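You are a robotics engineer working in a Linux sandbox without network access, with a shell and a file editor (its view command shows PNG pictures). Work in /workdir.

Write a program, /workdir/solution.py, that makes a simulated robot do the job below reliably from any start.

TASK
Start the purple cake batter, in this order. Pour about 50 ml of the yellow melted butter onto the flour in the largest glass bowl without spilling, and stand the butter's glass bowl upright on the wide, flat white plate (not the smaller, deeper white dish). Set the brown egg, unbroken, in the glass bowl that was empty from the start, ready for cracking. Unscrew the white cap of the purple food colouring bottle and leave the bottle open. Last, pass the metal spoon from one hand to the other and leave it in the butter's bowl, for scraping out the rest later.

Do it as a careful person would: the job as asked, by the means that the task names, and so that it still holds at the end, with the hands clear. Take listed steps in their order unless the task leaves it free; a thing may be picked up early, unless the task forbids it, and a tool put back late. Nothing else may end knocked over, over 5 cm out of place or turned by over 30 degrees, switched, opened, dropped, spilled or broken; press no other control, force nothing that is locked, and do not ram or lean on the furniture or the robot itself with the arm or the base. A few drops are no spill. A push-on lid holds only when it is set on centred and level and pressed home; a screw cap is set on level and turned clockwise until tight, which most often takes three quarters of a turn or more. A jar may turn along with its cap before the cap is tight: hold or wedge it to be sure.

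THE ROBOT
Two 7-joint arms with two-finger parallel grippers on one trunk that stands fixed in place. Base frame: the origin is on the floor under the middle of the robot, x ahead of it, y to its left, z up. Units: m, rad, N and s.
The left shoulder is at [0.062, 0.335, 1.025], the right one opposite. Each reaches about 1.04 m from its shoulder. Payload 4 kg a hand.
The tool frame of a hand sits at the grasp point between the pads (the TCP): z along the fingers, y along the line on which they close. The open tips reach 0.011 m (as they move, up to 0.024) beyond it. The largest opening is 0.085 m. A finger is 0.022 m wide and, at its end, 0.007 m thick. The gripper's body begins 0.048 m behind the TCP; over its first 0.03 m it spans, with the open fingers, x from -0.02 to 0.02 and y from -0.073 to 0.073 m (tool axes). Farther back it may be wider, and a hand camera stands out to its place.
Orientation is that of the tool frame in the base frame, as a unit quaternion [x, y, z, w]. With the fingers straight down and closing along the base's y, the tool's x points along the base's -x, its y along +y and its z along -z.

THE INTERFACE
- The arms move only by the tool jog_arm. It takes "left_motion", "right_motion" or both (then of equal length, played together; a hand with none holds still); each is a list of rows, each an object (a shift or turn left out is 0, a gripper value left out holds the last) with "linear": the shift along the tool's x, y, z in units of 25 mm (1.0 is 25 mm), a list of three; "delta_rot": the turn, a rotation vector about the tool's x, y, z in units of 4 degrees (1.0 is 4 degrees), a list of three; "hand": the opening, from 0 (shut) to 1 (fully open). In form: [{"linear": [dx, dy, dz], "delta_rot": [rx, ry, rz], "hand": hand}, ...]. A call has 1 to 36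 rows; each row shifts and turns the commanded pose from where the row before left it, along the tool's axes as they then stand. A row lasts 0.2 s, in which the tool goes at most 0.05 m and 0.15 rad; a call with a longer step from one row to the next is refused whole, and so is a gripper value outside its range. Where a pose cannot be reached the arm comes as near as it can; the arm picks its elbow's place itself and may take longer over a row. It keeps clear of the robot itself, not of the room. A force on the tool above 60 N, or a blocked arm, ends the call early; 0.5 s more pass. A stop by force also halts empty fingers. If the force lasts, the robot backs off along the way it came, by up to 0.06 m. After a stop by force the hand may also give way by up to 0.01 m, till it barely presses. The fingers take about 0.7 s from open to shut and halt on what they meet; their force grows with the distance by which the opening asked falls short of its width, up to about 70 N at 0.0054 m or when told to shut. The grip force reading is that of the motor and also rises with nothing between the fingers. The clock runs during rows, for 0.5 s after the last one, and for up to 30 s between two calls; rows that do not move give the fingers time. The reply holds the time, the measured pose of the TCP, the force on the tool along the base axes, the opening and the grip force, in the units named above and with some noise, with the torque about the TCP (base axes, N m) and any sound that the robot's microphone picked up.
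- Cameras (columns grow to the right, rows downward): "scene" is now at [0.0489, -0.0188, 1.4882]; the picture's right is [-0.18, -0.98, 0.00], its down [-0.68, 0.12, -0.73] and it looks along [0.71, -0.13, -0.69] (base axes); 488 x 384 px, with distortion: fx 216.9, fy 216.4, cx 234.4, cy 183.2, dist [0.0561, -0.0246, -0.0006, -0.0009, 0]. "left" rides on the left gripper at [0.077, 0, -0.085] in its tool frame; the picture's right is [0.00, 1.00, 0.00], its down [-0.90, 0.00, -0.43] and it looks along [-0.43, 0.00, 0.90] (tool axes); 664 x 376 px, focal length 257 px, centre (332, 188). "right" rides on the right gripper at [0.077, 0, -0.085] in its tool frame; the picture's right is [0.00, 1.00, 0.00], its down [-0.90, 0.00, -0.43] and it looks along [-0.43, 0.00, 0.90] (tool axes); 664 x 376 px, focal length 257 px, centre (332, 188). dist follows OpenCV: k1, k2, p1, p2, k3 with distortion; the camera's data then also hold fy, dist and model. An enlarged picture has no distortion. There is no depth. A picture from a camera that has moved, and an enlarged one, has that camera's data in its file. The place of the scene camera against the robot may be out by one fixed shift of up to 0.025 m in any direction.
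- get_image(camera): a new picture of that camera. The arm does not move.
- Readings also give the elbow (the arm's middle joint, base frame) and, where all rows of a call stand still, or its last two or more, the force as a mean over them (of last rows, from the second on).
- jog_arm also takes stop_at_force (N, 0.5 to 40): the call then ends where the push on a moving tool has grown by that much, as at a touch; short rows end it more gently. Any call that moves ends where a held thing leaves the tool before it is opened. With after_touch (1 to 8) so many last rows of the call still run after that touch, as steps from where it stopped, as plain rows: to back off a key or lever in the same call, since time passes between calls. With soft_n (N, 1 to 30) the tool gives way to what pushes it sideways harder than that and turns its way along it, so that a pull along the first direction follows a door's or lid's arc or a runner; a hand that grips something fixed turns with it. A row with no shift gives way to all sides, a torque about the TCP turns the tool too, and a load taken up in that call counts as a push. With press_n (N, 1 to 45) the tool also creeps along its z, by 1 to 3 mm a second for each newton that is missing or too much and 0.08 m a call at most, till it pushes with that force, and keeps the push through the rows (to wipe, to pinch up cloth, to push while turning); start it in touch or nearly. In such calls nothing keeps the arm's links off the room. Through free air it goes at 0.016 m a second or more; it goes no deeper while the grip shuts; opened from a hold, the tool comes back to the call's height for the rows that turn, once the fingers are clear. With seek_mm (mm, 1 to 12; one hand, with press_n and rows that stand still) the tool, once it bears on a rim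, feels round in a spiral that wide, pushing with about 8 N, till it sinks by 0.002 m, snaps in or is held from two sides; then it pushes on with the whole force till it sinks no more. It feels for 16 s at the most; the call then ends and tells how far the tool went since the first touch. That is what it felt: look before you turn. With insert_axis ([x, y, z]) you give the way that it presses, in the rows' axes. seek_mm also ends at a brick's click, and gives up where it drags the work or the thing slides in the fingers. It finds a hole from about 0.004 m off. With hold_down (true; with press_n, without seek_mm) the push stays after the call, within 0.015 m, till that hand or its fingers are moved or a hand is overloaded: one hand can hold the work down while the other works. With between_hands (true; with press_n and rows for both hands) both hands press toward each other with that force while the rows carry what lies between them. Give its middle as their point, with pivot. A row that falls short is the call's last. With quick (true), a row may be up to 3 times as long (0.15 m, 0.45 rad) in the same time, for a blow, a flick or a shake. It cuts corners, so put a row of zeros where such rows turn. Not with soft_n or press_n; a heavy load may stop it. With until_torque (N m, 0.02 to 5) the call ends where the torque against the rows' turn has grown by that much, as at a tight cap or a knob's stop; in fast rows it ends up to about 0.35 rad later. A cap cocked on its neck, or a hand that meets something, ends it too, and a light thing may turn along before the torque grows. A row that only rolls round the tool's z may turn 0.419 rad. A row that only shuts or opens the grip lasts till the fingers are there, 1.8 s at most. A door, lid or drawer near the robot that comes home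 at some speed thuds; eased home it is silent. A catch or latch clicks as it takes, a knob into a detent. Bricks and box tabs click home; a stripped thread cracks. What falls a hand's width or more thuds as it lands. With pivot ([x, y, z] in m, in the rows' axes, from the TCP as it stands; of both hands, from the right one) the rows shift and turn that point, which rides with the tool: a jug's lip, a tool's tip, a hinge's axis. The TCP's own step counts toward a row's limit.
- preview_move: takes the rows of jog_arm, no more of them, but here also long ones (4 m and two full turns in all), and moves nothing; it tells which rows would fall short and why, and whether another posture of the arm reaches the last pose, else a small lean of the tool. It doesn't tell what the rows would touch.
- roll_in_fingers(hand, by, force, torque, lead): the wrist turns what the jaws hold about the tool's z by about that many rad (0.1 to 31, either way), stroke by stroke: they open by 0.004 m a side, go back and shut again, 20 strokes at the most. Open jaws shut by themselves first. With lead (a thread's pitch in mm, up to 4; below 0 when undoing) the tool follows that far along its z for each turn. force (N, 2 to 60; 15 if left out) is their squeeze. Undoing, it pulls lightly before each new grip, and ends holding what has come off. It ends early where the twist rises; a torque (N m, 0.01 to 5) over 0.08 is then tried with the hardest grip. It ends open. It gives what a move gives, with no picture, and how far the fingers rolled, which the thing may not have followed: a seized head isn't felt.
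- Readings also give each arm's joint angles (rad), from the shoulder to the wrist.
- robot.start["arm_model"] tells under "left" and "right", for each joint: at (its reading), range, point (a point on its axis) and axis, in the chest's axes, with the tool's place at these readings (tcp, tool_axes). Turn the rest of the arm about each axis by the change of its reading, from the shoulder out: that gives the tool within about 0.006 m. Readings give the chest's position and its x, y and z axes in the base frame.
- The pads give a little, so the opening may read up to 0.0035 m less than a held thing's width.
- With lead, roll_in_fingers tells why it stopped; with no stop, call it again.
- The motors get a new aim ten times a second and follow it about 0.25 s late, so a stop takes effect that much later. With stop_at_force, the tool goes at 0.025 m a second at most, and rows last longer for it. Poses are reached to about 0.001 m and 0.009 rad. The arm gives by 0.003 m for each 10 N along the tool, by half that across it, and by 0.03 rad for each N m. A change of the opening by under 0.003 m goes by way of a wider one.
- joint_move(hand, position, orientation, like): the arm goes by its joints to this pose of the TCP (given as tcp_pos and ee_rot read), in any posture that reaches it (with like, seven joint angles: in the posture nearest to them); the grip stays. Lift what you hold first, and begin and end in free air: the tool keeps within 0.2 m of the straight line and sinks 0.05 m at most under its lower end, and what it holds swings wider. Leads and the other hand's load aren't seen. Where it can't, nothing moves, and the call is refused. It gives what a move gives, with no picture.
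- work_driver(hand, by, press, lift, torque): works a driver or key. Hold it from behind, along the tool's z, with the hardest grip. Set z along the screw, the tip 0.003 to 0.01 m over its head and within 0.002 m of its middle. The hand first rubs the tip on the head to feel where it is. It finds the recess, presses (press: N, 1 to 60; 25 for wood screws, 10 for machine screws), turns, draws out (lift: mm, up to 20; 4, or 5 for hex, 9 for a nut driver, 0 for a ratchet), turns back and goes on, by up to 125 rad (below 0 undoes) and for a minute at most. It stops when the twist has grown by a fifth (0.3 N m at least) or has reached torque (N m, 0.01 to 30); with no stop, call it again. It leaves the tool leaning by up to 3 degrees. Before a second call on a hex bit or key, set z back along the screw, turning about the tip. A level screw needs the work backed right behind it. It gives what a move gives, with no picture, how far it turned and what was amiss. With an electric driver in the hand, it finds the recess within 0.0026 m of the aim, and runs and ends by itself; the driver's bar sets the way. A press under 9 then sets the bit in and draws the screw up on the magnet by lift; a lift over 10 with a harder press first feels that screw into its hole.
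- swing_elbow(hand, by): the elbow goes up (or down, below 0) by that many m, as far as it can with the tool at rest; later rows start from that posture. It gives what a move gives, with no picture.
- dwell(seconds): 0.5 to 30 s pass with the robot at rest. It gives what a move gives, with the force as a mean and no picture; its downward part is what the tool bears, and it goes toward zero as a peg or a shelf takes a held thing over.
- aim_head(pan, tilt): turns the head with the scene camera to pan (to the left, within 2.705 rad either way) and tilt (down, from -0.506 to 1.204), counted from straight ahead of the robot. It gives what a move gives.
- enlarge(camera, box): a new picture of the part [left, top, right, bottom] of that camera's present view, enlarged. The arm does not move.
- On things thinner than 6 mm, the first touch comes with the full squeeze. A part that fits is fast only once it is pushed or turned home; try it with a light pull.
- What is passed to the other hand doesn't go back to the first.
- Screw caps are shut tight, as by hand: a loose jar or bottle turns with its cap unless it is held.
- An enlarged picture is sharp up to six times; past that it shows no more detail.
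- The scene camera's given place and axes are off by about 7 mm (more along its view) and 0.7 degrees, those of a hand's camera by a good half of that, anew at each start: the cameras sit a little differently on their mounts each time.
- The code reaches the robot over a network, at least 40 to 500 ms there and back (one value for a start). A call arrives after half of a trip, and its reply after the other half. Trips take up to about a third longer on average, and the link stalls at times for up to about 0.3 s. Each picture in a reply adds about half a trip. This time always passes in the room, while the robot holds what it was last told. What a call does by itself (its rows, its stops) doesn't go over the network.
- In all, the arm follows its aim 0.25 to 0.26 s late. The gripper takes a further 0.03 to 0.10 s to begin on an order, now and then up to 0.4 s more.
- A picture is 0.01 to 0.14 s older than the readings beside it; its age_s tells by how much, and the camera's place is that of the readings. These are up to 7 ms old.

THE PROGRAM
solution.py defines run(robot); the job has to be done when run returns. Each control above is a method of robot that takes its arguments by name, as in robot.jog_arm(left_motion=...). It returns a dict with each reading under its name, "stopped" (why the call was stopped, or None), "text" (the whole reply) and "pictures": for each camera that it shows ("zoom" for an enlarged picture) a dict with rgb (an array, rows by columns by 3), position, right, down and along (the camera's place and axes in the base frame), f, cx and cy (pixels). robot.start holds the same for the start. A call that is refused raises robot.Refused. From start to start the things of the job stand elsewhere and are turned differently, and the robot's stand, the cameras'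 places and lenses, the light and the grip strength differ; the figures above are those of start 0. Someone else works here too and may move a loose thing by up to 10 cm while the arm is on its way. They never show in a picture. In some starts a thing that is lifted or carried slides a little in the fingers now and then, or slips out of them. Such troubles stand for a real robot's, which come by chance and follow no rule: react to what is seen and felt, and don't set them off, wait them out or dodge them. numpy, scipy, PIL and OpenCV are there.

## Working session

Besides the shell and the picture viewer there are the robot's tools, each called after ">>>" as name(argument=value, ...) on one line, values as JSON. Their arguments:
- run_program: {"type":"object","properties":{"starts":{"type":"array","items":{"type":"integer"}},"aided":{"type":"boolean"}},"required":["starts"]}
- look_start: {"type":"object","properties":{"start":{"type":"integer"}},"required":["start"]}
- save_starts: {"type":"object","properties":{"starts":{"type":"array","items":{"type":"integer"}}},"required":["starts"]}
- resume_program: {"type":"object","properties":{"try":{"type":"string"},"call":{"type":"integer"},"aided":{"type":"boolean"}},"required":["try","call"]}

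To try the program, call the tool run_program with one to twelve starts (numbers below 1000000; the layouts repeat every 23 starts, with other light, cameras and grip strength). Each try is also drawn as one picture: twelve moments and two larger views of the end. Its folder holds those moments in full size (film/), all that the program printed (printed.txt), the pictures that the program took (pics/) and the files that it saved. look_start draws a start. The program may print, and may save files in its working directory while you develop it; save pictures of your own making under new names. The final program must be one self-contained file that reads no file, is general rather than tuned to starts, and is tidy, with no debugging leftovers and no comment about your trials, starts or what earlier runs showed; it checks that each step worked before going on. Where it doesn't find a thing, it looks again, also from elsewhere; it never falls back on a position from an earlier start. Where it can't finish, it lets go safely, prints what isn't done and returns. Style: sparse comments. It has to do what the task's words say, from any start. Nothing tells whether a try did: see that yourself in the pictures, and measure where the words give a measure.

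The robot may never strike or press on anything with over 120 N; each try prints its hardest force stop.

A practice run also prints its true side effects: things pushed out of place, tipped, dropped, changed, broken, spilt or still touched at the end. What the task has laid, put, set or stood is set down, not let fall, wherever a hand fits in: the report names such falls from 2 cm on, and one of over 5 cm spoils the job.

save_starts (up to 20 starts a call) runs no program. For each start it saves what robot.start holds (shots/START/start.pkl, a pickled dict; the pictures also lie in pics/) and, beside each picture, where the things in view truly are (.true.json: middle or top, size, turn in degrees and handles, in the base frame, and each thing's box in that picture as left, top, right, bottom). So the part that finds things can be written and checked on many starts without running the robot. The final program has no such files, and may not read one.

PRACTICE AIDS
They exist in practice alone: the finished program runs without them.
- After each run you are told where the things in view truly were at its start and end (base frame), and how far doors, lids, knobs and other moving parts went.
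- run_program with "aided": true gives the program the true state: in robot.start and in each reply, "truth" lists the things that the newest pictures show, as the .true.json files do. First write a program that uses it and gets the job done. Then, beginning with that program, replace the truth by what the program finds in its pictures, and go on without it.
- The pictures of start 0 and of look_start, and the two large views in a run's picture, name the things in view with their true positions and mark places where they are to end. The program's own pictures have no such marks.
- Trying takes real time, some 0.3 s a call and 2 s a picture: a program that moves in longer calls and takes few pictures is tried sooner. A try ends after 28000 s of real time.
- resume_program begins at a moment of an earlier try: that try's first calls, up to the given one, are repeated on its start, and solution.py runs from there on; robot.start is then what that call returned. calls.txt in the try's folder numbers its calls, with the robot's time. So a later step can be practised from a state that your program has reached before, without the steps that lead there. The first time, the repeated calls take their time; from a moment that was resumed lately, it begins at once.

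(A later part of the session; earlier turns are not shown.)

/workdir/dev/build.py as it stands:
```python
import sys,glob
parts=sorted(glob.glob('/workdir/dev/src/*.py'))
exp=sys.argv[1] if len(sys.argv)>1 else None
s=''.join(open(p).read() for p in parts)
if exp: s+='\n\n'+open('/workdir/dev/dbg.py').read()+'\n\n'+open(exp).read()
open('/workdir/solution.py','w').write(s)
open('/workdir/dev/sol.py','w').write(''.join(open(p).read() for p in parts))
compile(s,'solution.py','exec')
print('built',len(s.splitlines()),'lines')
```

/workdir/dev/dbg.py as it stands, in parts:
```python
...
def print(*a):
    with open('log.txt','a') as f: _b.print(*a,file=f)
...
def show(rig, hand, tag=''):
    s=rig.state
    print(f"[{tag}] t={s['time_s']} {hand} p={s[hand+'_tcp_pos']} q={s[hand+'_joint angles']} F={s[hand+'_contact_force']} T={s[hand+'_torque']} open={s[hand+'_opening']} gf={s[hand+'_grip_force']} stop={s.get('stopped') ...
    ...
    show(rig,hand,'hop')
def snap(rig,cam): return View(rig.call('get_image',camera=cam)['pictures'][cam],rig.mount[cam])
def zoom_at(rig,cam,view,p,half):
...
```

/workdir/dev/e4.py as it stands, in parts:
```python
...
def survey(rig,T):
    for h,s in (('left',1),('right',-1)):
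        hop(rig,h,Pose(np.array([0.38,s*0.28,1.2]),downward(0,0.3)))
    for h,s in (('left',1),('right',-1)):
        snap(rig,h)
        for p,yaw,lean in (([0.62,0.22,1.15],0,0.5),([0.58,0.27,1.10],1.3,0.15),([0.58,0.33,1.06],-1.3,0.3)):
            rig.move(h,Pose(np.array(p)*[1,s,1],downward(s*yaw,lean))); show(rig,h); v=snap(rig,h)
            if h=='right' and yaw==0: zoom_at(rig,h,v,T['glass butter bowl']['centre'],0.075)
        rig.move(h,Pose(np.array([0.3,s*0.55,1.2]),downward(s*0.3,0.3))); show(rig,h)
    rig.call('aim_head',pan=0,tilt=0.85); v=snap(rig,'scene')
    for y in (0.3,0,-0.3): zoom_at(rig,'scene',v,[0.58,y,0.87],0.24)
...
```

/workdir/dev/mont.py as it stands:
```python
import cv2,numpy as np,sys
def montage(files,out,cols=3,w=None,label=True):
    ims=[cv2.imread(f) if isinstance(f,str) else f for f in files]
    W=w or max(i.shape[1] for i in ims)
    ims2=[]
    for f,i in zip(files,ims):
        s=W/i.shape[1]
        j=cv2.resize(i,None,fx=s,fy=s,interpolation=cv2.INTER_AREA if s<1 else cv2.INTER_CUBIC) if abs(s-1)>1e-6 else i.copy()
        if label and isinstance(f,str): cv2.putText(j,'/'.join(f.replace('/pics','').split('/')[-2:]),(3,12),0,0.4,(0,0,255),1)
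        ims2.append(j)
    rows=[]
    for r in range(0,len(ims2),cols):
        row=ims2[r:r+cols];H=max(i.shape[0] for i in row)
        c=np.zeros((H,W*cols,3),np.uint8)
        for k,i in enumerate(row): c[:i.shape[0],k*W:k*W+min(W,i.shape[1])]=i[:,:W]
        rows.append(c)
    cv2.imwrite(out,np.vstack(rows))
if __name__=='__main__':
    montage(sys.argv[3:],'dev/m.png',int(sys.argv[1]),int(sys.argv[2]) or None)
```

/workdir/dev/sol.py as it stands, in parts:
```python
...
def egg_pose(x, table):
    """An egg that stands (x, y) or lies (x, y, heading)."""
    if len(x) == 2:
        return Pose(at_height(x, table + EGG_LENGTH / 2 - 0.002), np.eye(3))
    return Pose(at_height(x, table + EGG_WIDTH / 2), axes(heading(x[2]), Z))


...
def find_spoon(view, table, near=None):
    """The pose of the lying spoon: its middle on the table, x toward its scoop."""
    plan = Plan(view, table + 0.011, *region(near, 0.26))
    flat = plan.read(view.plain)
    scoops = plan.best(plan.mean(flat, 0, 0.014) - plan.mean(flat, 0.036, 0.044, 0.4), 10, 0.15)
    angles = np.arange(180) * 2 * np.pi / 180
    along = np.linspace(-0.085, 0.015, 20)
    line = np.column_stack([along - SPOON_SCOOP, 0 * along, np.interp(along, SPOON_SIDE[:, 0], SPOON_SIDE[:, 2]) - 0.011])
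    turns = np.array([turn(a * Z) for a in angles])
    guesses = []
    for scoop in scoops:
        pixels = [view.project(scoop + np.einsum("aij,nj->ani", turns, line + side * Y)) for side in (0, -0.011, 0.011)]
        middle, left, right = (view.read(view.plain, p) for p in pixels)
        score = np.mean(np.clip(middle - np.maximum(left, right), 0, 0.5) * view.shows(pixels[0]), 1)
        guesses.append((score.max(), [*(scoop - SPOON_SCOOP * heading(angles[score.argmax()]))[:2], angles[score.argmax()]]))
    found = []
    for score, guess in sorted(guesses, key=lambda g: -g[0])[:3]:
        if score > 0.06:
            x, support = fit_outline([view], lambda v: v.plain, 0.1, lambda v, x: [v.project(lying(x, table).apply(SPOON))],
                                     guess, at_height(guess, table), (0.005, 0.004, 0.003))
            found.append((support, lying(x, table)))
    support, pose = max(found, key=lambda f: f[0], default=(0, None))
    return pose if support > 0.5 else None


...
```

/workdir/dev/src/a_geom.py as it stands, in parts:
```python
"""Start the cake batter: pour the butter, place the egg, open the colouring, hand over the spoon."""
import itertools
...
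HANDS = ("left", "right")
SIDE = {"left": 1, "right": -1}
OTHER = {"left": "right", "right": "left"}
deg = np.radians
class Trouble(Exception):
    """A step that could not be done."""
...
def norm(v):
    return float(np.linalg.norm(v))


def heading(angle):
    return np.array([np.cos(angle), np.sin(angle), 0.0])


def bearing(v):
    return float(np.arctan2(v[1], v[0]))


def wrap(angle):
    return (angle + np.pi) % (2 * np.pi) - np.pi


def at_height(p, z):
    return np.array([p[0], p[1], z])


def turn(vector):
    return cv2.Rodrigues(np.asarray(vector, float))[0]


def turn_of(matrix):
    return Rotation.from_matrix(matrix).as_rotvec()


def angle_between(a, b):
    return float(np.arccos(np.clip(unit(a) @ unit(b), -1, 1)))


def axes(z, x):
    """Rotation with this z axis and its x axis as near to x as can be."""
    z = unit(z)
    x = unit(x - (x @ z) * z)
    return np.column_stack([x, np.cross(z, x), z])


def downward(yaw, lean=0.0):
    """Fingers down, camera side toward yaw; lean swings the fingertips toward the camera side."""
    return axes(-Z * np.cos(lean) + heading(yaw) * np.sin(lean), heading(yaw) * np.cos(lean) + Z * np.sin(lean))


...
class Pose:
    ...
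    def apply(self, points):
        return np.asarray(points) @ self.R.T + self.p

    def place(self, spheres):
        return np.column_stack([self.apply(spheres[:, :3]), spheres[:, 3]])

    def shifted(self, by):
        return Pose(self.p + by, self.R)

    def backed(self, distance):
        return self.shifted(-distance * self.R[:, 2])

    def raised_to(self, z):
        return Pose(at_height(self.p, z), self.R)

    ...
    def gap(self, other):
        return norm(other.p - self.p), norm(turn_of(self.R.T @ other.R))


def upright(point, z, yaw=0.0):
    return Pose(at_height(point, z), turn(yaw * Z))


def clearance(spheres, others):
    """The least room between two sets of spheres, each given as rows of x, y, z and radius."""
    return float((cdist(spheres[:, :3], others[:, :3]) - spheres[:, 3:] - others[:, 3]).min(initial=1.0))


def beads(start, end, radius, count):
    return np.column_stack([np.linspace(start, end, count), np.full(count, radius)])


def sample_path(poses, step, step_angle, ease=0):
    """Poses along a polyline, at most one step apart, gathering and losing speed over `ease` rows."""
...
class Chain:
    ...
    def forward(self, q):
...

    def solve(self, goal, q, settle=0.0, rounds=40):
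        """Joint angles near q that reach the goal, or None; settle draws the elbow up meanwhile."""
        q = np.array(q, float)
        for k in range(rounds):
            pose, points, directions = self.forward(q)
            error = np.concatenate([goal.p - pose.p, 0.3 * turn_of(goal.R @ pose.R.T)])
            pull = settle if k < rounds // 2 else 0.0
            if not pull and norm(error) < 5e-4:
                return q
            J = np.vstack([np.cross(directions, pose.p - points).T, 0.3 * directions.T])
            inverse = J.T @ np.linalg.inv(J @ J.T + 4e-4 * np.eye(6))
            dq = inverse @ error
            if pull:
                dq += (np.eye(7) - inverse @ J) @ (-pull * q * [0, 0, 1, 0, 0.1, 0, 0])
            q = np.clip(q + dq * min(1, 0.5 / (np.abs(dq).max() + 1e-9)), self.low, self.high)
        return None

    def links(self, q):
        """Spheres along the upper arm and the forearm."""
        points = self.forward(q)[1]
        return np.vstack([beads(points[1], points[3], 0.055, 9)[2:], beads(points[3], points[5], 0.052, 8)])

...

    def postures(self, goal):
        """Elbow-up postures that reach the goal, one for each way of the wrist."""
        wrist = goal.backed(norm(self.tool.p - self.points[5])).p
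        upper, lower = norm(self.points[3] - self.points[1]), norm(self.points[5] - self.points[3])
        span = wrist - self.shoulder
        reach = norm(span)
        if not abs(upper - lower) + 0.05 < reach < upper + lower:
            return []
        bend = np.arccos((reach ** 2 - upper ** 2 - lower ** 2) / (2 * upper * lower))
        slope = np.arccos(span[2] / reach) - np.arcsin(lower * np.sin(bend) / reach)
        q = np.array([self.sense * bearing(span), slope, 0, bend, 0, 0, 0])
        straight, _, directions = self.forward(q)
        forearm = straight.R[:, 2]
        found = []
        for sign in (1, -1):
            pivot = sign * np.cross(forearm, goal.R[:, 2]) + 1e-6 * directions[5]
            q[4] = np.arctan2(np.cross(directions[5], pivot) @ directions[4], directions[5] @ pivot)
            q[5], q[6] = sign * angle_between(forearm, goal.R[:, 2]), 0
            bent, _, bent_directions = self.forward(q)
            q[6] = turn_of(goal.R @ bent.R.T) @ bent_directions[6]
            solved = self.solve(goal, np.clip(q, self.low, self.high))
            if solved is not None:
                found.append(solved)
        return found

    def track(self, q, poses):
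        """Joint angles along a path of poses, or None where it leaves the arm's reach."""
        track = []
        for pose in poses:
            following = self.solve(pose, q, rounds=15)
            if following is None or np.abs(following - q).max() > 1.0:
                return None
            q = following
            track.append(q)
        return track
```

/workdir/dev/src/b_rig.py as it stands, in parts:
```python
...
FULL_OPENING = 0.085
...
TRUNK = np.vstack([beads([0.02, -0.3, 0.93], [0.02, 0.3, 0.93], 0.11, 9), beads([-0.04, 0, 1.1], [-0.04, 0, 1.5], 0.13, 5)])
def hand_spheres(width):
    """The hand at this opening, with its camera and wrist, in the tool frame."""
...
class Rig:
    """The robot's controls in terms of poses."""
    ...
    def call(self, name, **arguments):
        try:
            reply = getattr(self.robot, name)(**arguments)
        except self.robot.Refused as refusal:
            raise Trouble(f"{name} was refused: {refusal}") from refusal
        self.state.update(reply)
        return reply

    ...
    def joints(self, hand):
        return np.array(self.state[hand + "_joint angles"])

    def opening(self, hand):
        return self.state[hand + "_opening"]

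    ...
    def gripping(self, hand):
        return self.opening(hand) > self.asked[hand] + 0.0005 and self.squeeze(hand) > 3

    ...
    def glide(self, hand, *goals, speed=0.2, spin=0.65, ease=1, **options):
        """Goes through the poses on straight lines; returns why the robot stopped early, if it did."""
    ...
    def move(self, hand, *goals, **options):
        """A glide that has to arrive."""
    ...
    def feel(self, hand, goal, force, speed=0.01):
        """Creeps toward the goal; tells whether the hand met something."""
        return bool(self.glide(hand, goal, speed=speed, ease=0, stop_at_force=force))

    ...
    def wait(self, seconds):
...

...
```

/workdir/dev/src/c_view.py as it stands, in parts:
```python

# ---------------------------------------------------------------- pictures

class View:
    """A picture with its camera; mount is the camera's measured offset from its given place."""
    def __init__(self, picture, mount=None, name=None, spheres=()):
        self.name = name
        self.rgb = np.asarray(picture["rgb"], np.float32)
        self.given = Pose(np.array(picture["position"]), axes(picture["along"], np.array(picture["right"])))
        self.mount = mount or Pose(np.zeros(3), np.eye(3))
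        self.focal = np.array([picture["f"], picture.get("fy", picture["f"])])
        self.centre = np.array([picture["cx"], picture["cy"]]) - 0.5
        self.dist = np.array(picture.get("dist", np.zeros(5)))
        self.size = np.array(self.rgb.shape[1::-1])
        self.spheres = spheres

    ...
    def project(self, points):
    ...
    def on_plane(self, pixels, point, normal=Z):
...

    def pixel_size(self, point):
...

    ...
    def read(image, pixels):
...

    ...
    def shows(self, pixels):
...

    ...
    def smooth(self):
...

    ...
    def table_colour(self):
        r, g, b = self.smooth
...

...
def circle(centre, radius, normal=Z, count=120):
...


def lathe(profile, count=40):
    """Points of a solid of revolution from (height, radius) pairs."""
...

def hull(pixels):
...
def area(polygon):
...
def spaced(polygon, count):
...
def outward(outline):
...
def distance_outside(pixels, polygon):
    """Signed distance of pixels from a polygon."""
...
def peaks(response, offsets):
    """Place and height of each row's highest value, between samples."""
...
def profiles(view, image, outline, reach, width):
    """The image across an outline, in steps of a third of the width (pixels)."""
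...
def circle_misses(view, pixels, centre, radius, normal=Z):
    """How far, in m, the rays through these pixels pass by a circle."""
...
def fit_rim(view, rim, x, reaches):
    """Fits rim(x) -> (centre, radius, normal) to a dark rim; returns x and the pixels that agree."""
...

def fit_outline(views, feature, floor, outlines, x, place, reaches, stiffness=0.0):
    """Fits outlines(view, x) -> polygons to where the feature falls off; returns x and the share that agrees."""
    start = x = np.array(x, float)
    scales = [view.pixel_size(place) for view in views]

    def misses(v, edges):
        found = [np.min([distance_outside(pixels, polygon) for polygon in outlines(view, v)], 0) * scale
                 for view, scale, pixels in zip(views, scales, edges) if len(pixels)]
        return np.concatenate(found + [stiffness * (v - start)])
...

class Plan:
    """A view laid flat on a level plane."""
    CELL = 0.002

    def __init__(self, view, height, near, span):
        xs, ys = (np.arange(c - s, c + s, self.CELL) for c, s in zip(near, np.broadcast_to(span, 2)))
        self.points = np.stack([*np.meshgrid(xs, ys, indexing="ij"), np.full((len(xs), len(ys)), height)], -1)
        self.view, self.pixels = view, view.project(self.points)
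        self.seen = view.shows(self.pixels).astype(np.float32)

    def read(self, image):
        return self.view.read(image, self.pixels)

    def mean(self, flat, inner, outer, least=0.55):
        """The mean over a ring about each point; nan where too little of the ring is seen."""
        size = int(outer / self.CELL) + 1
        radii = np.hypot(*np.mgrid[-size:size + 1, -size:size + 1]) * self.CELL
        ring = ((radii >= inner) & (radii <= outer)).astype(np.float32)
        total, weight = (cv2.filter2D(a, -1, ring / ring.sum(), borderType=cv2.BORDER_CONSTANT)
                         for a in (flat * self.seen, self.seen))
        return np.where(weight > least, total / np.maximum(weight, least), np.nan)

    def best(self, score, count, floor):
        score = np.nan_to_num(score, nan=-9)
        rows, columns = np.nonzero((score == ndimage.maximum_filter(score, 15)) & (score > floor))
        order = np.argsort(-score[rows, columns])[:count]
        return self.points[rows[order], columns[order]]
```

```bash
cd /workdir/dev && cat > src/d_things.py <<'EOF'


# ---------------------------------------------------------------- the things

TABLE_HEIGHT = 0.85
WORKTOP = (np.array([0.62, 0.0]), np.array([0.45, 0.8]))
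RIMS = {"butter": (0.0595, 0.056), "empty": (0.0683, 0.060), "mixing": (0.0986, 0.089)}
BOWL_FLOOR = 0.004
# Inside the butter's bowl: depth under the rim, and radius there.
DEPTHS, RADII = np.array([[0, 58], [12, 55.5], [24, 52], [35, 46.9], [43, 41], [49, 33], [52, 22]]).T / 1000
PLATE_RADIUS, PLATE_HEIGHT, PLATE_FLOOR = 0.099, 0.019, 0.007
EGG_WIDTH, EGG_LENGTH = 0.043, 0.057
EGG = lathe([(t * EGG_LENGTH / 2 + 0.002, EGG_WIDTH / 2 * np.sqrt(1 - t * t) * (0.995 - 0.11 * t))
             for t in np.sin(np.linspace(-1.5, 1.5, 17))], 28)
BOTTLE = lathe([(0.001, 0.015), (0.004, 0.0165), (0.066, 0.0165), (0.073, 0.0145), (0.079, 0.011)])
CAP_FOOT, CAP_HEIGHT, CAP_RADIUS = 0.083, 0.016, 0.012
CAP = lathe([(0, CAP_RADIUS), (CAP_HEIGHT - 0.001, CAP_RADIUS), (CAP_HEIGHT, CAP_RADIUS - 0.001)])
# Along the spoon, half its width there, and the height of its edge as it lies.
SPOON_SIDE = np.array([[-94.5, 2, 2], [-90, 5.3, 2.5], [-60, 5.5, 6], [-20, 4, 10], [15, 3, 15], [27, 3.5, 15],
                       [33, 7, 12], [40, 14, 11.5], [50, 18, 11], [60, 19.5, 11], [70, 18, 11], [80, 14.5, 11],
                       [90, 8, 11], [94.5, 3, 11]]) / 1000
SPOON = np.vstack([SPOON_SIDE, SPOON_SIDE[::-1] * [1, -1, 1]])
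SPOON_SCOOP = 0.062


def spoon_edge(along):
    return np.column_stack([along] + [np.interp(along, SPOON_SIDE[:, 0], SPOON_SIDE[:, k]) for k in (1, 2)])


def ring(height, radius, size):
    points = circle(height * Z, radius, count=int(5 * radius / size) + 1)
    return np.column_stack([points, np.full(len(points), size)])


def bowl_spheres(radius, height):
    return np.vstack([ring(height - 0.005, radius - 0.003, 0.007), ring(0.6 * height, 0.93 * radius - 0.01, 0.013),
                      ring(0.3 * height, 0.78 * radius - 0.011, 0.014), ring(0.013, 0.3 * radius, 0.014)])


SOLIDS = {
    **{name: bowl_spheres(*rim) for name, rim in RIMS.items()},
    "plate": np.vstack([ring(0.008, 0.091, 0.012), ring(-0.013, 0.066, 0.024), ring(-0.02, 0.028, 0.03)]),
    "egg": beads(-0.004 * Z, 0.009 * Z, 0.023, 2),
    "bottle": beads(0.014 * Z, 0.085 * Z, 0.018, 7),
    "cap": beads(0.008 * Z, 0.008 * Z, 0.014, 1),
    "spoon": np.array([[x, 0, z - 0.002, max(y, 0.007)] for x, y, z in spoon_edge(np.linspace(-0.09, 0.085, 18))]),
}


def region(near, span):
    return WORKTOP if near is None else (near[:2], span)


def within(point, near):
    centre, span = region(near, 0.2)
    return bool(np.all(np.abs(point[:2] - centre) < span))


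def best_of(found, least):
    """The (score, pose) with the highest score, if that is high enough."""
    return max((f for f in found if f[0] > least), key=lambda f: f[0], default=None)


def seen_values(view, image, points):
    pixels = view.project(points)
    return view.read(image, pixels)[view.shows(pixels)]


def looks_like(view, name, rim):
    """Whether the table shows through the glass, and the butter where it should."""
    radius, height = RIMS[name]
    if name == "mixing":
        points = circle(rim, 0.88 * radius)
    else:
        points = np.vstack([circle(rim - (height - 0.012) * Z, r, count=30) for r in (0.01, 0.02, 0.03)])
    red, plain = seen_values(view, view.red, points), seen_values(view, view.plain, points)
    if len(red) < 15:
        return name != "mixing"
    return np.percentile(plain, 30) < 0.6 or name == "butter" and np.percentile(red, 25) < -0.04


def find_rim(view, name, floor, near=None, slack=0.014):
    """The centre of a glass bowl's rim and the pixels on it."""
    radius, height = RIMS[name]
    dark = view.smooth[0]
    width = 2 * int(min(0.003 / view.pixel_size(at_height(region(near, 0)[0], floor)), 15) + 1.5) + 1
    bright = cv2.morphologyEx(dark, cv2.MORPH_CLOSE, np.ones((width, width), np.uint8))
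    lines = np.minimum((bright - dark) / (bright + 25), 0.2)
    found = []
    for level in floor + height + np.linspace(-0.7 * slack, 0.7 * slack, 3):
        plan = Plan(view, level, *region(near, radius + 0.16))
        flat = plan.read(lines)
        score = plan.mean(flat, radius - 0.0025, radius + 0.0025, 0.4) - plan.mean(flat, radius + 0.007, radius + 0.011, 0.3)
        for guess in plan.best(score, 3, 0.01):
            centre, pixels = fit_rim(view, lambda x: (x, radius, Z), guess, (0.008, 0.004, 0.003))
            if len(pixels) > 50 and abs(centre[2] - floor - height) < slack + 0.004 and looks_like(view, name, centre):
                found.append((centre, pixels))
    return max(found, key=lambda f: len(f[1]), default=None)


def find_bowl(view, name, floor_at, near):
    """The pose of an upright bowl's foot; floor_at tells the height that it stands on at a place."""
    radius, height = RIMS[name]
    found = find_rim(view, name, floor_at(region(near, 0)[0]), near)
    if found is None:
        return None
    centre, pixels = found
    floor = floor_at(centre)
    fit = least_squares(lambda x: circle_misses(view, pixels, at_height(x, floor + height), radius), centre[:2])
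    return len(pixels), upright(fit.x, floor)


def find_plate(view, table, near):
    plan = Plan(view, table + PLATE_HEIGHT, *region(near, 0.28))
    flat = plan.read(view.plain)
    white = flat * (plan.read(view.smooth[1]) > 0.55 * view.table_colour[1]) * (np.abs(plan.read(view.red)) < 0.16)
    score = plan.mean(white, 0.075, 0.094, 0.4) - plan.mean(flat, 0.105, 0.115, 0.35)
    found = []
    for guess in plan.best(score, 3, 0.3):
        def edge(x, by=0.0):
            return view.project(circle(at_height(x, guess[2]), PLATE_RADIUS + by, count=60))

        x, support = fit_outline(view, view.plain, 0.15, lambda x: [edge(x)], guess[:2], guess, (0.01, 0.005))
        inner, outer = edge(x, -0.005), edge(x, 0.005)
        seen = view.shows(inner) & view.shows(outer)
        falls = np.sum((view.read(view.plain, inner) - view.read(view.plain, outer) > 0.25) & seen)
        if falls > 0.6 * max(seen.sum(), 24):
            found.append((falls / len(inner) + support, upright(x, table)))
    return best_of(found, 0.4)


def blobs(mask, least):
    count, _, stats, centres = cv2.connectedComponentsWithStats(mask.astype(np.uint8))
    return [(centres[k], stats[k, cv2.CC_STAT_AREA]) for k in range(1, count) if stats[k, cv2.CC_STAT_AREA] >= least]


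def egg_pose(x, floor):
    """An egg that stands (x, y) or lies (x, y, heading)."""
    if len(x) == 2:
        return upright(x, floor + EGG_LENGTH / 2 - 0.002)
    return Pose(at_height(x, floor + EGG_WIDTH / 2), axes(heading(x[2]), Z))


def find_egg(view, floor_at, near):
    brown = (view.red > 0.13) & (view.smooth[2] < 1.1 * view.smooth[1]) & (view.smooth[0] > 45)
    found = []
    for pixel, size in blobs(ndimage.binary_opening(brown, iterations=2), 40):
        guess = view.on_plane(pixel, (floor_at(WORKTOP[0]) + 0.025) * Z)[0]
        if not (within(guess, near) and 0.3 < size / abs(area(hull(view.project(EGG + guess)))) < 1.7):
            continue
        floor = floor_at(guess)
        for start in [guess[:2]] + [[*guess[:2], a] for a in np.arange(4) * np.pi / 2]:
            x, support = fit_outline(view, np.minimum(view.red, 0.3), 0.04,
                                     lambda x: [hull(view.project(egg_pose(x, floor).apply(EGG)))],
                                     start, guess, (0.008, 0.004, 0.003))
            found.append((support + 0.08 * (len(x) == 2), egg_pose(x, floor)))
            if support > 0.85:
                break
    return best_of(found, 0.55)


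def find_bottle(view, table, near, capped):
    """The pose of the purple bottle's foot."""
    parts = [BOTTLE, CAP + CAP_FOOT * Z] if capped else [BOTTLE]
    purple = ndimage.binary_opening(view.purple)
    standing_out = 0.6 * view.plain + 0.4 * cv2.GaussianBlur(purple.astype(np.float32), (0, 0), 0.8)
    shifts = np.column_stack([np.mgrid[-0.03:0.031:0.003, -0.03:0.031:0.003].reshape(2, -1).T, np.zeros(21 * 21)])
    found = []
    for pixel, size in blobs(purple, 25):
        guess = view.on_plane(pixel, (table + 0.058) * Z)[0]
        if not (within(guess, near) and 1.2e-4 < size * view.pixel_size(guess) ** 2 < 5e-3):
            continue
        feet = at_height(guess, table) + shifts
        pixels = view.project(feet[:, None] + np.vstack(parts)[::3] * [0.85, 0.85, 1])
        foot = feet[np.argmax(np.mean(np.where(view.shows(pixels), view.read(standing_out, pixels), 0.45), 1))]
        x, support = fit_outline(view, standing_out, 0.1,
                                 lambda x: [hull(view.project(part + at_height(x, table))) for part in parts],
                                 foot[:2], guess, (0.005, 0.003, 0.002))
        found.append((support, upright(x, table)))
    return best_of(found, 0.35)


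def whiteness(view, foot):
    """How much of a cap standing on this point shows white."""
    red, green, blue = np.moveaxis(seen_values(view, view.rgb, foot + CAP * [0.5, 0.5, 0.6] + 0.004 * Z), -1, 0)
    white = (np.minimum(np.minimum(red, green), blue) > 0.72 * np.maximum(red, blue)) & (green > 0.45 * view.table_colour[1])
    return white.mean() if len(white) > 20 else np.nan


def find_spoon(view, table, near):
    """The pose of the lying spoon: its middle on the table, x toward its scoop."""
    plan = Plan(view, table + 0.011, *region(near, 0.26))
    flat = plan.read(view.plain)
    angles = np.arange(180) * 2 * np.pi / 180
    turns = np.array([turn(a * Z) for a in angles])
    line = spoon_edge(np.linspace(-0.085, 0.015, 20)) * [1, 0, 1] - [SPOON_SCOOP, 0, 0.011]
    guesses = []
    for scoop in plan.best(plan.mean(flat, 0, 0.014) - plan.mean(flat, 0.036, 0.044, 0.4), 10, 0.15):
        pixels = [view.project(scoop + np.einsum("aij,nj->ani", turns, line + side * Y)) for side in (0, -0.011, 0.011)]
        middle, left, right = (view.read(view.plain, p) for p in pixels)
        score = np.mean(np.clip(middle - np.maximum(left, right), 0, 0.5) * view.shows(pixels[0]), 1)
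        angle = angles[score.argmax()]
        guesses.append((score.max(), [*(scoop - SPOON_SCOOP * heading(angle))[:2], angle]))
    found = []
    for score, guess in sorted(guesses, key=lambda g: -g[0])[:3]:
        if score > 0.06:
            x, support = fit_outline(view, view.plain, 0.1, lambda x: [view.project(upright(x, table, x[2]).apply(SPOON))],
                                     guess, at_height(guess, table), (0.005, 0.004, 0.003))
            found.append((support, upright(x, table, x[2])))
    return best_of(found, 0.5)


def match_spoon(view, guess, frame, spans):
    """The spoon near a guess, shifted along the frame's x and z and turned about its y by up to these spans."""
    edge = spoon_edge(np.linspace(-0.088, 0.09, 30))
    inner, outer = (np.vstack([edge + by * Y, (edge + by * Y) * [1, -1, 1]]) for by in (-0.0022, 0.0022))
    points = (frame.inverse() @ guess).apply(np.vstack([inner, outer]))
    best, score = np.zeros(3), 0.0
    for reach, step in ((np.array(spans), np.array([0.003, 0.003, 0.03])), (np.array([0.003, 0.003, 0.03]), np.array([0.001, 0.001, 0.008]))):
        xs, zs, angles = (b + np.arange(-r, r + s / 2, s) for b, r, s in zip(best, reach, step))
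        shifts = np.array([[x, 0, z] for x in xs for z in zs])
        score = -1.0
        for angle in angles:
            pixels = view.project(frame.apply(points @ turn(angle * Y).T + shifts[:, None]))
            colours, seen = np.split(view.read(view.rgb, pixels), 2, 1), np.logical_and(*np.split(view.shows(pixels), 2, 1))
            contrast = np.minimum(np.abs(colours[0] - colours[1]).max(-1) / (0.25 * view.table_colour[0]), 1)
            scores = (np.sum(contrast * seen, 1) + 0.3 * 10) / (seen.sum(1) + 10)
            if scores.max() > score:
                score, found = scores.max(), np.array([*shifts[scores.argmax(), ::2], angle])
        best = found
    return best_of([(score, frame @ Pose(best[0] * X + best[1] * Z, turn(best[2] * Y)) @ frame.inverse() @ guess)], 0.55)


def match_bowl(view, guess):
    """The butter's bowl near a guess, at any tilt."""
    radius, height = RIMS["butter"]

    def top(x):
        return guess @ Pose(height * Z + x[:3], turn([x[3], x[4], 0]))

    found = []
    for reaches in ((0.005, 0.003, 0.002), (0.02, 0.012, 0.006, 0.003, 0.002)):
        x, pixels = fit_rim(view, lambda x: (top(x).p, radius, top(x).R[:, 2]), np.zeros(5), reaches)
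        found.append((len(pixels), top(x) @ Pose(-height * Z, np.eye(3))))
    return best_of(found, 40)


def gauge_butter(view, bowl):
    """The ml of butter in its level bowl, from the width of the surface; None where that does not show."""
    rim = bowl.apply(RIMS["butter"][1] * Z)

    def step_at(depth):
        inner, outer = (view.project(circle(rim - depth * Z, np.interp(depth, DEPTHS, RADII) + by)) for by in (-0.0012, 0.0012))
        return np.mean(np.clip(view.read(view.red, outer) - view.read(view.red, inner), 0, 0.08) * view.shows(outer))

    depth = max(np.arange(0.02, DEPTHS[-1], 0.0003), key=step_at)
    x = np.array([0, 0, -depth, np.interp(depth, DEPTHS, RADII)])
    for reach in (0.004, 0.002):
        scale, outline = view.pixel_size(rim + x[:3]), view.project(circle(rim + x[:3], x[3]))
        pixels = edge_points(view, -view.red, 0.025, outline, reach / scale, max(0.0004 / scale, 1))
        if len(pixels) < 30:
            return None
        fit = least_squares(lambda v: np.append(circle_misses(view, pixels, rim + v[:3], v[3]), 0.3 * v[:2]), x,
                            loss="cauchy", f_scale=reach / 8)
        x = fit.x
    print("GAUGE", x, len(pixels), np.sum(np.abs(fit.fun) < 0.0005))
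    return butter_under(np.interp(-x[3], -RADII, DEPTHS)) if np.sum(np.abs(fit.fun) < 0.0005) > 30 else None


def butter_under(depth, tilt=0.0):
    """The ml that the bowl holds up to a surface that lies this far under its lip, at this tilt."""
    depths = np.linspace(0, DEPTHS[-1], 400)
    radii = np.interp(depths, DEPTHS, RADII)
    reach = np.clip((RADII[0] - (depths * np.cos(tilt) - depth) / max(np.sin(tilt), 1e-9)) / radii, -1, 1)
    return float(np.mean(radii ** 2 * (np.arccos(reach) - reach * np.sqrt(1 - reach ** 2))) * DEPTHS[-1] * 1e6)


def tilt_that_leaves(ml):
    tilts = deg(np.arange(80, 5, -1.0))
    return float(np.interp(ml, [butter_under(0, tilt) for tilt in tilts], tilts))


def calibrate(sightings):
    """The table's height and each camera's offset, from (view, bowl, centre, pixels) of rims seen from several sides."""
    cameras = sorted({view.name for view, *_ in sightings})
    bowls = sorted({bowl for _, bowl, *_ in sightings})
    places = [np.mean([c[:2] for _, b, c, _ in sightings if b == bowl], 0) for bowl in bowls]
    spread = np.concatenate([[0.02] * 3 + [0.012] * 3 if c == "scene" else [0.004] * 3 + [0.007] * 3 for c in cameras])

    def unpack(x):
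        mounts = {c: Pose(m[:3], turn(m[3:])) for c, m in zip(cameras, x[1:1 + len(spread)].reshape(-1, 6))}
        return x[0], mounts, dict(zip(bowls, x[1 + len(spread):].reshape(-1, 2)))

    def misses(x):
        height, mounts, centres = unpack(x)
        found = []
        for view, bowl, _, pixels in sightings:
            view.mount = mounts[view.name]
            radius, rise = RIMS[bowl]
            found.append(circle_misses(view, pixels[::2], at_height(centres[bowl], height + rise), radius) / 0.0006)
        return np.concatenate(found + [x[1:1 + len(spread)] / spread, [(height - TABLE_HEIGHT) / 0.001]])

    start = np.concatenate([[TABLE_HEIGHT], 0 * spread, *places])
    return unpack(least_squares(misses, start, loss="soft_l1", x_scale="jac", max_nfev=60).x)[:2]
EOF
python3 - <<'EOF'
c=open('src/c_view.py').read()
i=c.index('def fit_outline'); j=c.index('class Plan:')
c=c[:i]+'''def edge_points(view, image, floor, outline, reach, width, wanted=True):
    """Pixels within reach of an outline where the image falls off outward."""
    across, offsets, normals = profiles(view, image, outline, reach, width)
    fall = np.roll(across, 4, 1) - np.roll(across, -4, 1)
    shift, strength = peaks(fall[:, 10:-10], offsets[10:-10])
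    return (outline + shift[:, None] * normals)[wanted & view.shows(outline) & (strength > floor)]


def fit_outline(view, image, floor, outlines, x, place, reaches):
    """Fits outlines(x) -> polygons to where the image falls off; returns x and the share that agrees."""
    x, scale = np.array(x, float), view.pixel_size(place)
    tolerance = max(0.001, 0.8 * scale)
    for reach in reaches:
        polygons, edges, sought = outlines(x), [], 0
        for polygon in polygons:
            outline = spaced(polygon, 100 // len(polygons))
            free = np.min([distance_outside(outline, other) for other in polygons], 0) > -1.5
            edges.append(edge_points(view, image, floor, outline, reach / scale, max(0.0006 / scale, 1), free))
            sought += np.sum(free & view.shows(outline))
        pixels = np.vstack(edges)
        if len(pixels) < 15:
            return x, 0.0
        fit = least_squares(lambda v: np.min([distance_outside(pixels, polygon) for polygon in outlines(v)], 0) * scale,
                            x, loss="cauchy", f_scale=max(reach / 5, tolerance / 2), x_scale="jac", max_nfev=15)
        x = fit.x
    return x, np.sum(np.abs(fit.fun) < tolerance) / max(sought, 50)


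'''+c[j:]
open('src/c_view.py','w').write(c)
a=open('src/a_geom.py').read()
a=a.replace('''    def solve(self, goal, q, settle=0.0, rounds=40):
        """Joint angles near q that reach the goal, or None; settle draws the elbow up meanwhile."""
        q = np.array(q, float)
        for k in range(rounds):
            pose, points, directions = self.forward(q)
            error = np.concatenate([goal.p - pose.p, 0.3 * turn_of(goal.R @ pose.R.T)])
            pull = settle if k < rounds // 2 else 0.0
            if not pull and norm(error) < 5e-4:
                return q
            J = np.vstack([np.cross(directions, pose.p - points).T, 0.3 * directions.T])
            inverse = J.T @ np.linalg.inv(J @ J.T + 4e-4 * np.eye(6))
            dq = inverse @ error
            if pull:
                dq += (np.eye(7) - inverse @ J) @ (-pull * q * [0, 0, 1, 0, 0.1, 0, 0])
''','''    def solve(self, goal, q):
        """Joint angles near q that reach the goal, or None."""
        q = np.array(q, float)
        for _ in range(15):
            pose, points, directions = self.forward(q)
            error = np.concatenate([goal.p - pose.p, 0.3 * turn_of(goal.R @ pose.R.T)])
            if norm(error) < 0.0015:
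                return q
            J = np.vstack([np.cross(directions, pose.p - points).T, 0.3 * directions.T])
            dq = J.T @ np.linalg.solve(J @ J.T + 4e-4 * np.eye(6), error)
''')
a=a.replace("following = self.solve(pose, q, rounds=15)","following = self.solve(pose, q)")
a=a.replace('''    return Rotation.from_matrix(matrix).as_rotvec()''','''    return Rotation.from_matrix(matrix).as_rotvec()''')
a=a.replace('''        wrist = goal.backed(norm(self.tool.p - self.points[5])).p
        upper, lower = norm(self.points[3] - self.points[1]), norm(self.points[5] - self.points[3])
        span = wrist - self.shoulder
''','''        upper, lower = norm(self.points[3] - self.points[1]), norm(self.points[5] - self.points[3])
        span = self.span(goal)
''')
a=a.replace('''    def postures(self, goal):''','''    def span(self, pose):
        """From the shoulder to the wrist."""
        return pose.backed(norm(self.tool.p - self.points[5])).p - self.shoulder

    def postures(self, goal):''')
open('src/a_geom.py','w').write(a)
EOF
cat > src/e_bench.py <<'EOF'


# ---------------------------------------------------------------- keeping track of the things

class Bench:
    """Where the things are, and how to look for them."""

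    def __init__(self, rig):
        self.rig = rig
        self.table = TABLE_HEIGHT
        self.mounts = {}
        self.at = {}
        self.held = {}
        self.capped = True
        self.clutter = np.zeros((0, 4))
        self.edge = None
        self.overview = None

    def pose(self, name):
        if name in self.held:
            hand, grip = self.held[name]
            return self.rig.pose(hand) @ grip
        return self.at[name]

    def load(self, hand):
        return next((name for name, (holder, _) in self.held.items() if holder == hand), None)

    def pick_up(self, hand, name):
        self.held[name] = (hand, self.rig.pose(hand).inverse() @ self.pose(name))
        self.at.pop(name, None)

    def put_down(self, name):
        self.at[name] = self.pose(name)
        del self.held[name]

    def solids(self, but=()):
        return [self.pose(name).place(SOLIDS[name]) for name in {*self.at, *self.held} if name not in but]

    def arm(self, hand):
        rig = self.rig
        return np.vstack([rig.pose(hand).place(hand_spheres(rig.opening(hand))), rig.chain[hand].links(rig.joints(hand))])

    def stands_in(self, point, name, radius):
        return name in self.at and norm((point[:2] - self.at[name].p[:2])) < radius

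    def floor_at(self, point):
        if self.stands_in(point, "plate", 0.06):
            return self.table + PLATE_FLOOR
        return self.table

    def view(self, camera, showing=None, point=None, half=None):
        """A new picture, with the robot and its loads masked; with a point, enlarged to that much (m) round it."""
        loads = [self.pose(name).place(SOLIDS[name]) for name in self.held if name != showing]
        hiding = np.vstack([self.arm(hand) for hand in HANDS] + loads)
        mount = self.mounts.get(camera)
        if camera == "scene" and point is not None and self.overview is not None:
            whole = self.overview
            whole.mount = mount or whole.mount
        else:
            whole = View(self.rig.call("get_image", camera=camera)["pictures"][camera], mount, camera, hiding)
        if camera == "scene":
            self.overview = whole
        if point is None:
            return whole
        reach = np.minimum(half / whole.pixel_size(point) * whole.size / whole.size[1], whole.size / 2)
        middle = np.clip(whole.project(point), reach, whole.size - reach)
        box = np.concatenate([middle - reach, middle + reach]).round().astype(int).tolist()
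        return View(self.rig.call("enlarge", camera=camera, box=box)["pictures"]["zoom"], mount, camera, hiding)

    def scan(self):
        """The whole worktop, enlarged in three parts."""
        return [self.view("scene", point=np.array([0.55, y, self.table + 0.02]), half=0.27) for y in (0.33, 0, -0.33)]

    def sight(self, name, view, near):
        """(score, pose) of a thing in one picture."""
        if name in self.held:
            if name == "spoon":
                return match_spoon(view, self.pose(name), self.rig.pose(self.held[name][0]), (0.024, 0.024, 0.6))
            return match_bowl(view, self.pose(name))
        if name in RIMS:
            return find_bowl(view, name, self.floor_at, near)
        if name == "egg":
            return find_egg(view, self.floor_at, near)
        if name == "bottle":
            return find_bottle(view, self.table, near, self.capped)
        return {"plate": find_plate, "spoon": find_spoon}[name](view, self.table, near)

    def note(self, name, views, near=None):
        """Takes a thing's pose from the picture that shows it best; tells whether any did."""
        found = best_of(filter(None, (self.sight(name, view, near) for view in views)), 0)
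        if found and name in self.held:
            hand = self.held[name][0]
            self.held[name] = (hand, self.rig.pose(hand).inverse() @ found[1])
        elif found:
            self.at[name] = found[1]
        return bool(found)

    def locate(self, name, *cameras):
        """Looks for a thing round its last known place, with one camera after the other."""
        if name not in self.at and name not in self.held:
            return False
        near = self.pose(name).p
        half = 0.13 if name in self.held else 0.2
        return any(self.note(name, [self.view(camera, name, near if camera == "scene" else None, half)], near)
                   for camera in cameras)

    def map_table(self, views):
        """The table's outline, and the other things on it as low obstacles."""
        cell = 8
        bare = seen = 0
        for view in views:
            known = View(view.picture, view.mount, view.name, np.vstack([view.spheres, *self.solids()]) + [0, 0, 0, 0.006])
            plan = Plan(known, self.table + 0.01, WORKTOP[0], (0.48, 0.8))
            wood = (plan.read(view.plain) < 0.55) & (np.abs(plan.read(view.red)) < 0.08)
            bare, seen = np.maximum(bare, wood * plan.seen), np.maximum(seen, plan.seen)
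        bare, seen = (ndimage.uniform_filter(share.astype(float), cell)[::cell, ::cell] for share in (bare, seen))
        points = plan.points[::cell, ::cell]
        self.edge = hull(points[ndimage.binary_opening(bare > 0.9, iterations=2)][:, :2])
        taken = points[seen - bare > 0.3]
        taken = taken[distance_outside(taken[:, :2], self.edge) < -0.01]
        self.clutter = np.column_stack([taken + 0.022 * Z, np.full(len(taken), 0.012)])


# ---------------------------------------------------------------- finding a way

def shortfall(room, wanted):
    return max(0.0, 1 - room / wanted) ** 2


class Planner:
    """Chooses among poses and ways by the room that they leave, to the things and in the joints."""
    SWING_COST = 2.5

    def __init__(self, rig, bench):
        self.rig, self.bench = rig, bench
        self.chance = np.random.default_rng(0)
        self.scatter = 0.0

    def rate(self, hand, q, poses, but=()):
        """How awkward a path is (inf where it cannot be done), and the joint angles at its end."""
        bench, chain = self.bench, self.rig.chain[hand]
        path = poses[:1] + (sample_path(poses, 0.015, 0.1) if len(poses) > 1 else [])
        track = chain.track(q, path[:-1:2] + path[-1:])
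        margin = min(map(chain.margin, track)) if track else 0
        if margin < 0.03:
            return np.inf, q
        tool, load = hand_spheres(self.rig.opening(hand)), bench.load(hand)
        hands = np.vstack([pose.place(tool) for pose in path] + [chain.links(q) for q in track[::3]])
        carried = [(pose @ bench.held[load][1]).place(SOLIDS[load]) for pose in path if load]
        moving = np.vstack([hands, *carried])
        low = moving[moving[:, 2] - moving[:, 3] < bench.table + 0.14]
        gaps = [clearance(low, solid) for solid in bench.solids([*but, load])]
        to_robot = min(clearance(moving, bench.arm(OTHER[hand])), clearance(np.vstack([p.place(tool) for p in path]), TRUNK))
        if min(gaps, default=1) < 0.001 or to_robot < 0.001 or np.min(hands[:, 2] - hands[:, 3]) < bench.table - 0.004:
            return np.inf, q
        cost = 6 * sum(shortfall(gap, 0.025) for gap in gaps) + 3 * shortfall(to_robot, 0.035)
        cost += min(shortfall(clearance(low, bench.clutter), 0.02), 2.5)
        cost += 5 * shortfall(margin, 0.4) + 0.7 * shortfall(min(abs(q[5]) for q in track), 0.35)
        return cost, track[-1]

    def own_cost(self, hand, poses, but=()):
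        """The cost of a path from the posture that suits it best, and that posture."""
        rated = [(self.rate(hand, q, poses, but)[0], q) for q in self.rig.chain[hand].postures(poses[0])]
        return min(rated, key=lambda r: r[0], default=(np.inf, None))

    def routes(self, hand, goal):
        start = self.rig.pose(hand)
        yield 0.0, [goal]
        for extra, rise, round_about in ((0.05, 0, False), (0.15, 0.035, False), (0.3, 0.08, False), (0.4, 0.03, True),
                                         (0.5, 0.14, False), (0.7, 0.12, True)):
            height = max(start.p[2], goal.p[2]) + rise
            up, over = self.aloft(hand, start, height), self.aloft(hand, goal, height)
            middle = (up.p + over.p) / 2
            if not round_about:
                yield extra, [up, over, goal]
            elif self.bench.load(hand) != "butter":
                yield extra, [up, Pose(middle, downward(self.rig.away(hand, middle), 0.2)), over, goal]

    def aloft(self, hand, pose, height):
        """The pose raised to at least that height, and drawn in if the arm needs it."""
        chain = self.rig.chain[hand]
        reach = max(0.7, norm(chain.span(pose)))
        pose = pose.raised_to(max(pose.p[2], height))
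        for _ in range(20):
            if norm(chain.span(pose)) > reach:
                pose = pose.shifted(-0.01 * heading(bearing(chain.span(pose))))
        return pose

    def choose(self, hand, options, but=()):
        """Of (preference, poses) options the best one: its poses, and a route to them or a posture to swing into."""
        rig = self.rig
        best, least = None, np.inf
        options = [(preference + self.scatter * self.chance.random(), poses) for preference, poses in options]
        rated = []
        for preference, poses in sorted(options, key=lambda o: o[0]):
            if len(rated) > 3 and preference > sorted(r[0] for r in rated)[3]:
                break
            own, posture = self.own_cost(hand, poses, but)
            rated.append((preference + own, preference, poses, posture))
        for bound, preference, poses, posture in sorted(rated, key=lambda r: r[0]):
            if bound + 0.3 >= least:
                break
            if not self.bench.load(hand) and bound + self.SWING_COST < least:
                best, least = (poses, None, posture), bound + self.SWING_COST
            for extra, route in self.routes(hand, poses[0]):
                if bound + extra >= least:
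                    break
                way, q = self.rate(hand, rig.joints(hand), [rig.pose(hand), *route])
                total = preference + extra + way + (self.rate(hand, q, poses, but)[0] if way < least else 0)
                if total < least:
                    best, least = (poses, route, None), total
        print("PLAN", hand, len(options), len(rated), round(least, 2), best and ("swing" if best[1] is None else len(best[1])))
        if best is None:
            raise Trouble(f"the {hand} hand finds no way")
        return best

    def go(self, hand, options, but=()):
        """Brings the hand to the first pose of the best option; returns that option's poses."""
        rig = self.rig
        poses, route, posture = self.choose(hand, options, but)
        if route is None:
            height = self.bench.table + 0.25
            rig.move(hand, self.aloft(hand, rig.pose(hand), height))
            rig.swing(hand, self.aloft(hand, poses[0], height), posture)
            route = poses[:1]
        pace = {None: {}, "butter": dict(speed=0.11, spin=0.4, ease=3)}.get(self.bench.load(hand), dict(speed=0.14, ease=2))
        rig.move(hand, *route, **pace)
        return poses

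    def park(self, hand):
        side = SIDE[hand]
        rest = Pose(np.array([0.3, 0.55 * side, self.bench.table + 0.35]), downward(0.3 * side, 0.3))
        if self.rig.pose(hand).gap(rest)[0] > 0.02 or self.rig.pose(hand).gap(rest)[1] > 0.1:
            self.go(hand, [(0, [rest])])
EOF
sed -i 's/        self.name = name$/        self.picture, self.name = picture, name/' src/c_view.py
cat > src/f_job.py <<'EOF'


# ---------------------------------------------------------------- handling

def nearest(poses, pose):
    return min(poses, key=lambda other: np.dot(other.gap(pose), (1, 0.3)))


class Hands:
    """Finding, taking and setting down."""

    def __init__(self, robot):
        self.rig = Rig(robot)
        self.bench = Bench(self.rig)
        self.planner = Planner(self.rig, self.bench)

    def free_hands(self):
        return [hand for hand in HANDS if not self.bench.load(hand)]

    def nearer(self, name):
        return "left" if self.bench.pose(name).p[1] > 0 else "right"

    def aim(self, hand, point, distance, roll=0.0):
        """Points the hand's camera at a point from above."""
        away = self.rig.away(hand, point)
        leans = [(abs(lean - 0.4), downward(away, lean) @ turn(roll * Z)) for lean in (0.1, 0.4, 0.6, 0.8)]
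        self.planner.go(hand, [(cost, [Pose(point, R).backed(distance)]) for cost, R in leans])

    def find(self, name, *cameras):
        """Looks for a thing where it was, then all over, then from elsewhere."""
        bench = self.bench
        if bench.locate(name, *cameras):
            return
        if name not in bench.held:
            for hand in self.free_hands():
                self.planner.park(hand)
            if bench.note(name, bench.scan()):
                return
            for hand in self.free_hands():
                for x, y in ((0.45, 0.1), (0.7, 0.1), (0.7, 0.4), (0.45, 0.45)):
                    self.aim(hand, np.array([x, y * SIDE[hand], bench.table]), 0.28)
                    found = bench.note(name, [bench.view(hand)])
                    if found:
                        break
                self.planner.park(hand)
                if found:
                    return
        raise Trouble(f"the {name} is not to be seen")

    def survey(self):
        """Measures the cameras' offsets on the bowls' rims, then finds all things."""
        rig, bench = self.rig, self.bench

        def rims(views, slack, near=None):
            found = [(view, name, find_rim(view, name, bench.table, near and near[name], slack))
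                     for view in views for name in near or RIMS]
            return [(view, name, *rim) for view, name, rim in found if rim]

        def places(sightings):
            return {name: centre for _, name, centre, _ in sorted(sightings, key=lambda s: len(s[3]))}

        for hand in HANDS:
            self.planner.park(hand)
        rig.call("aim_head", pan=0, tilt=0.85)
        before = places(rims(bench.scan(), 0.04))
        for _ in range(3):
            if not before:
                raise Trouble("no bowl is to be seen")
            sightings = []
            for hand in HANDS:
                target = max(before.values(), key=lambda p: SIDE[hand] * p[1])
                for distance, roll in ((0.3, 0), (0.15, 1.3), (0.19, -1.3)):
                    self.aim(hand, at_height(target, bench.table + 0.06), distance, roll)
                    sightings += rims([bench.view(hand)], 0.016, before)
                self.planner.park(hand)
            views = bench.scan()
            sightings += rims(views, 0.04)
            after = places(s for s in sightings if s[0].name == "scene")
            still = {name for name in after if name in before and norm((after[name] - before[name])[:2]) < 0.012}
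            before = after
            if len(still) == len(after):
                break
        bench.table, bench.mounts = calibrate([s for s in sightings if s[1] in still and norm((s[2] - after[s[1]])[:2]) < 0.08])
        views = [View(view.picture, bench.mounts.get("scene"), view.name, view.spheres) for view in views]
        for name in ("plate", *RIMS, "egg", "bottle", "spoon"):
            if not bench.note(name, views):
                self.find(name)
        bench.map_table(views)

    def take(self, hand, name, grasps, width, shut=0.0, camera=None, hover=0.12):
        """Closes the hand on a thing, following it when it is moved; grasps(pose) gives (preference, tool pose)."""
        rig, bench = self.rig, self.bench
        camera = camera or hand
        rig.grip(hand, width)
        for attempt in range(5):
            self.find(name, *((camera, "scene") if attempt else ("scene", camera)))
            options = [(cost, [grasp.backed(hover), grasp]) for cost, grasp in grasps(bench.pose(name))]
            start, grasp = self.planner.go(hand, options, [name])
            for here, there in ((hover, 0.06), (0.06, 0), (0, None)):
                seen = bench.locate(name, camera)
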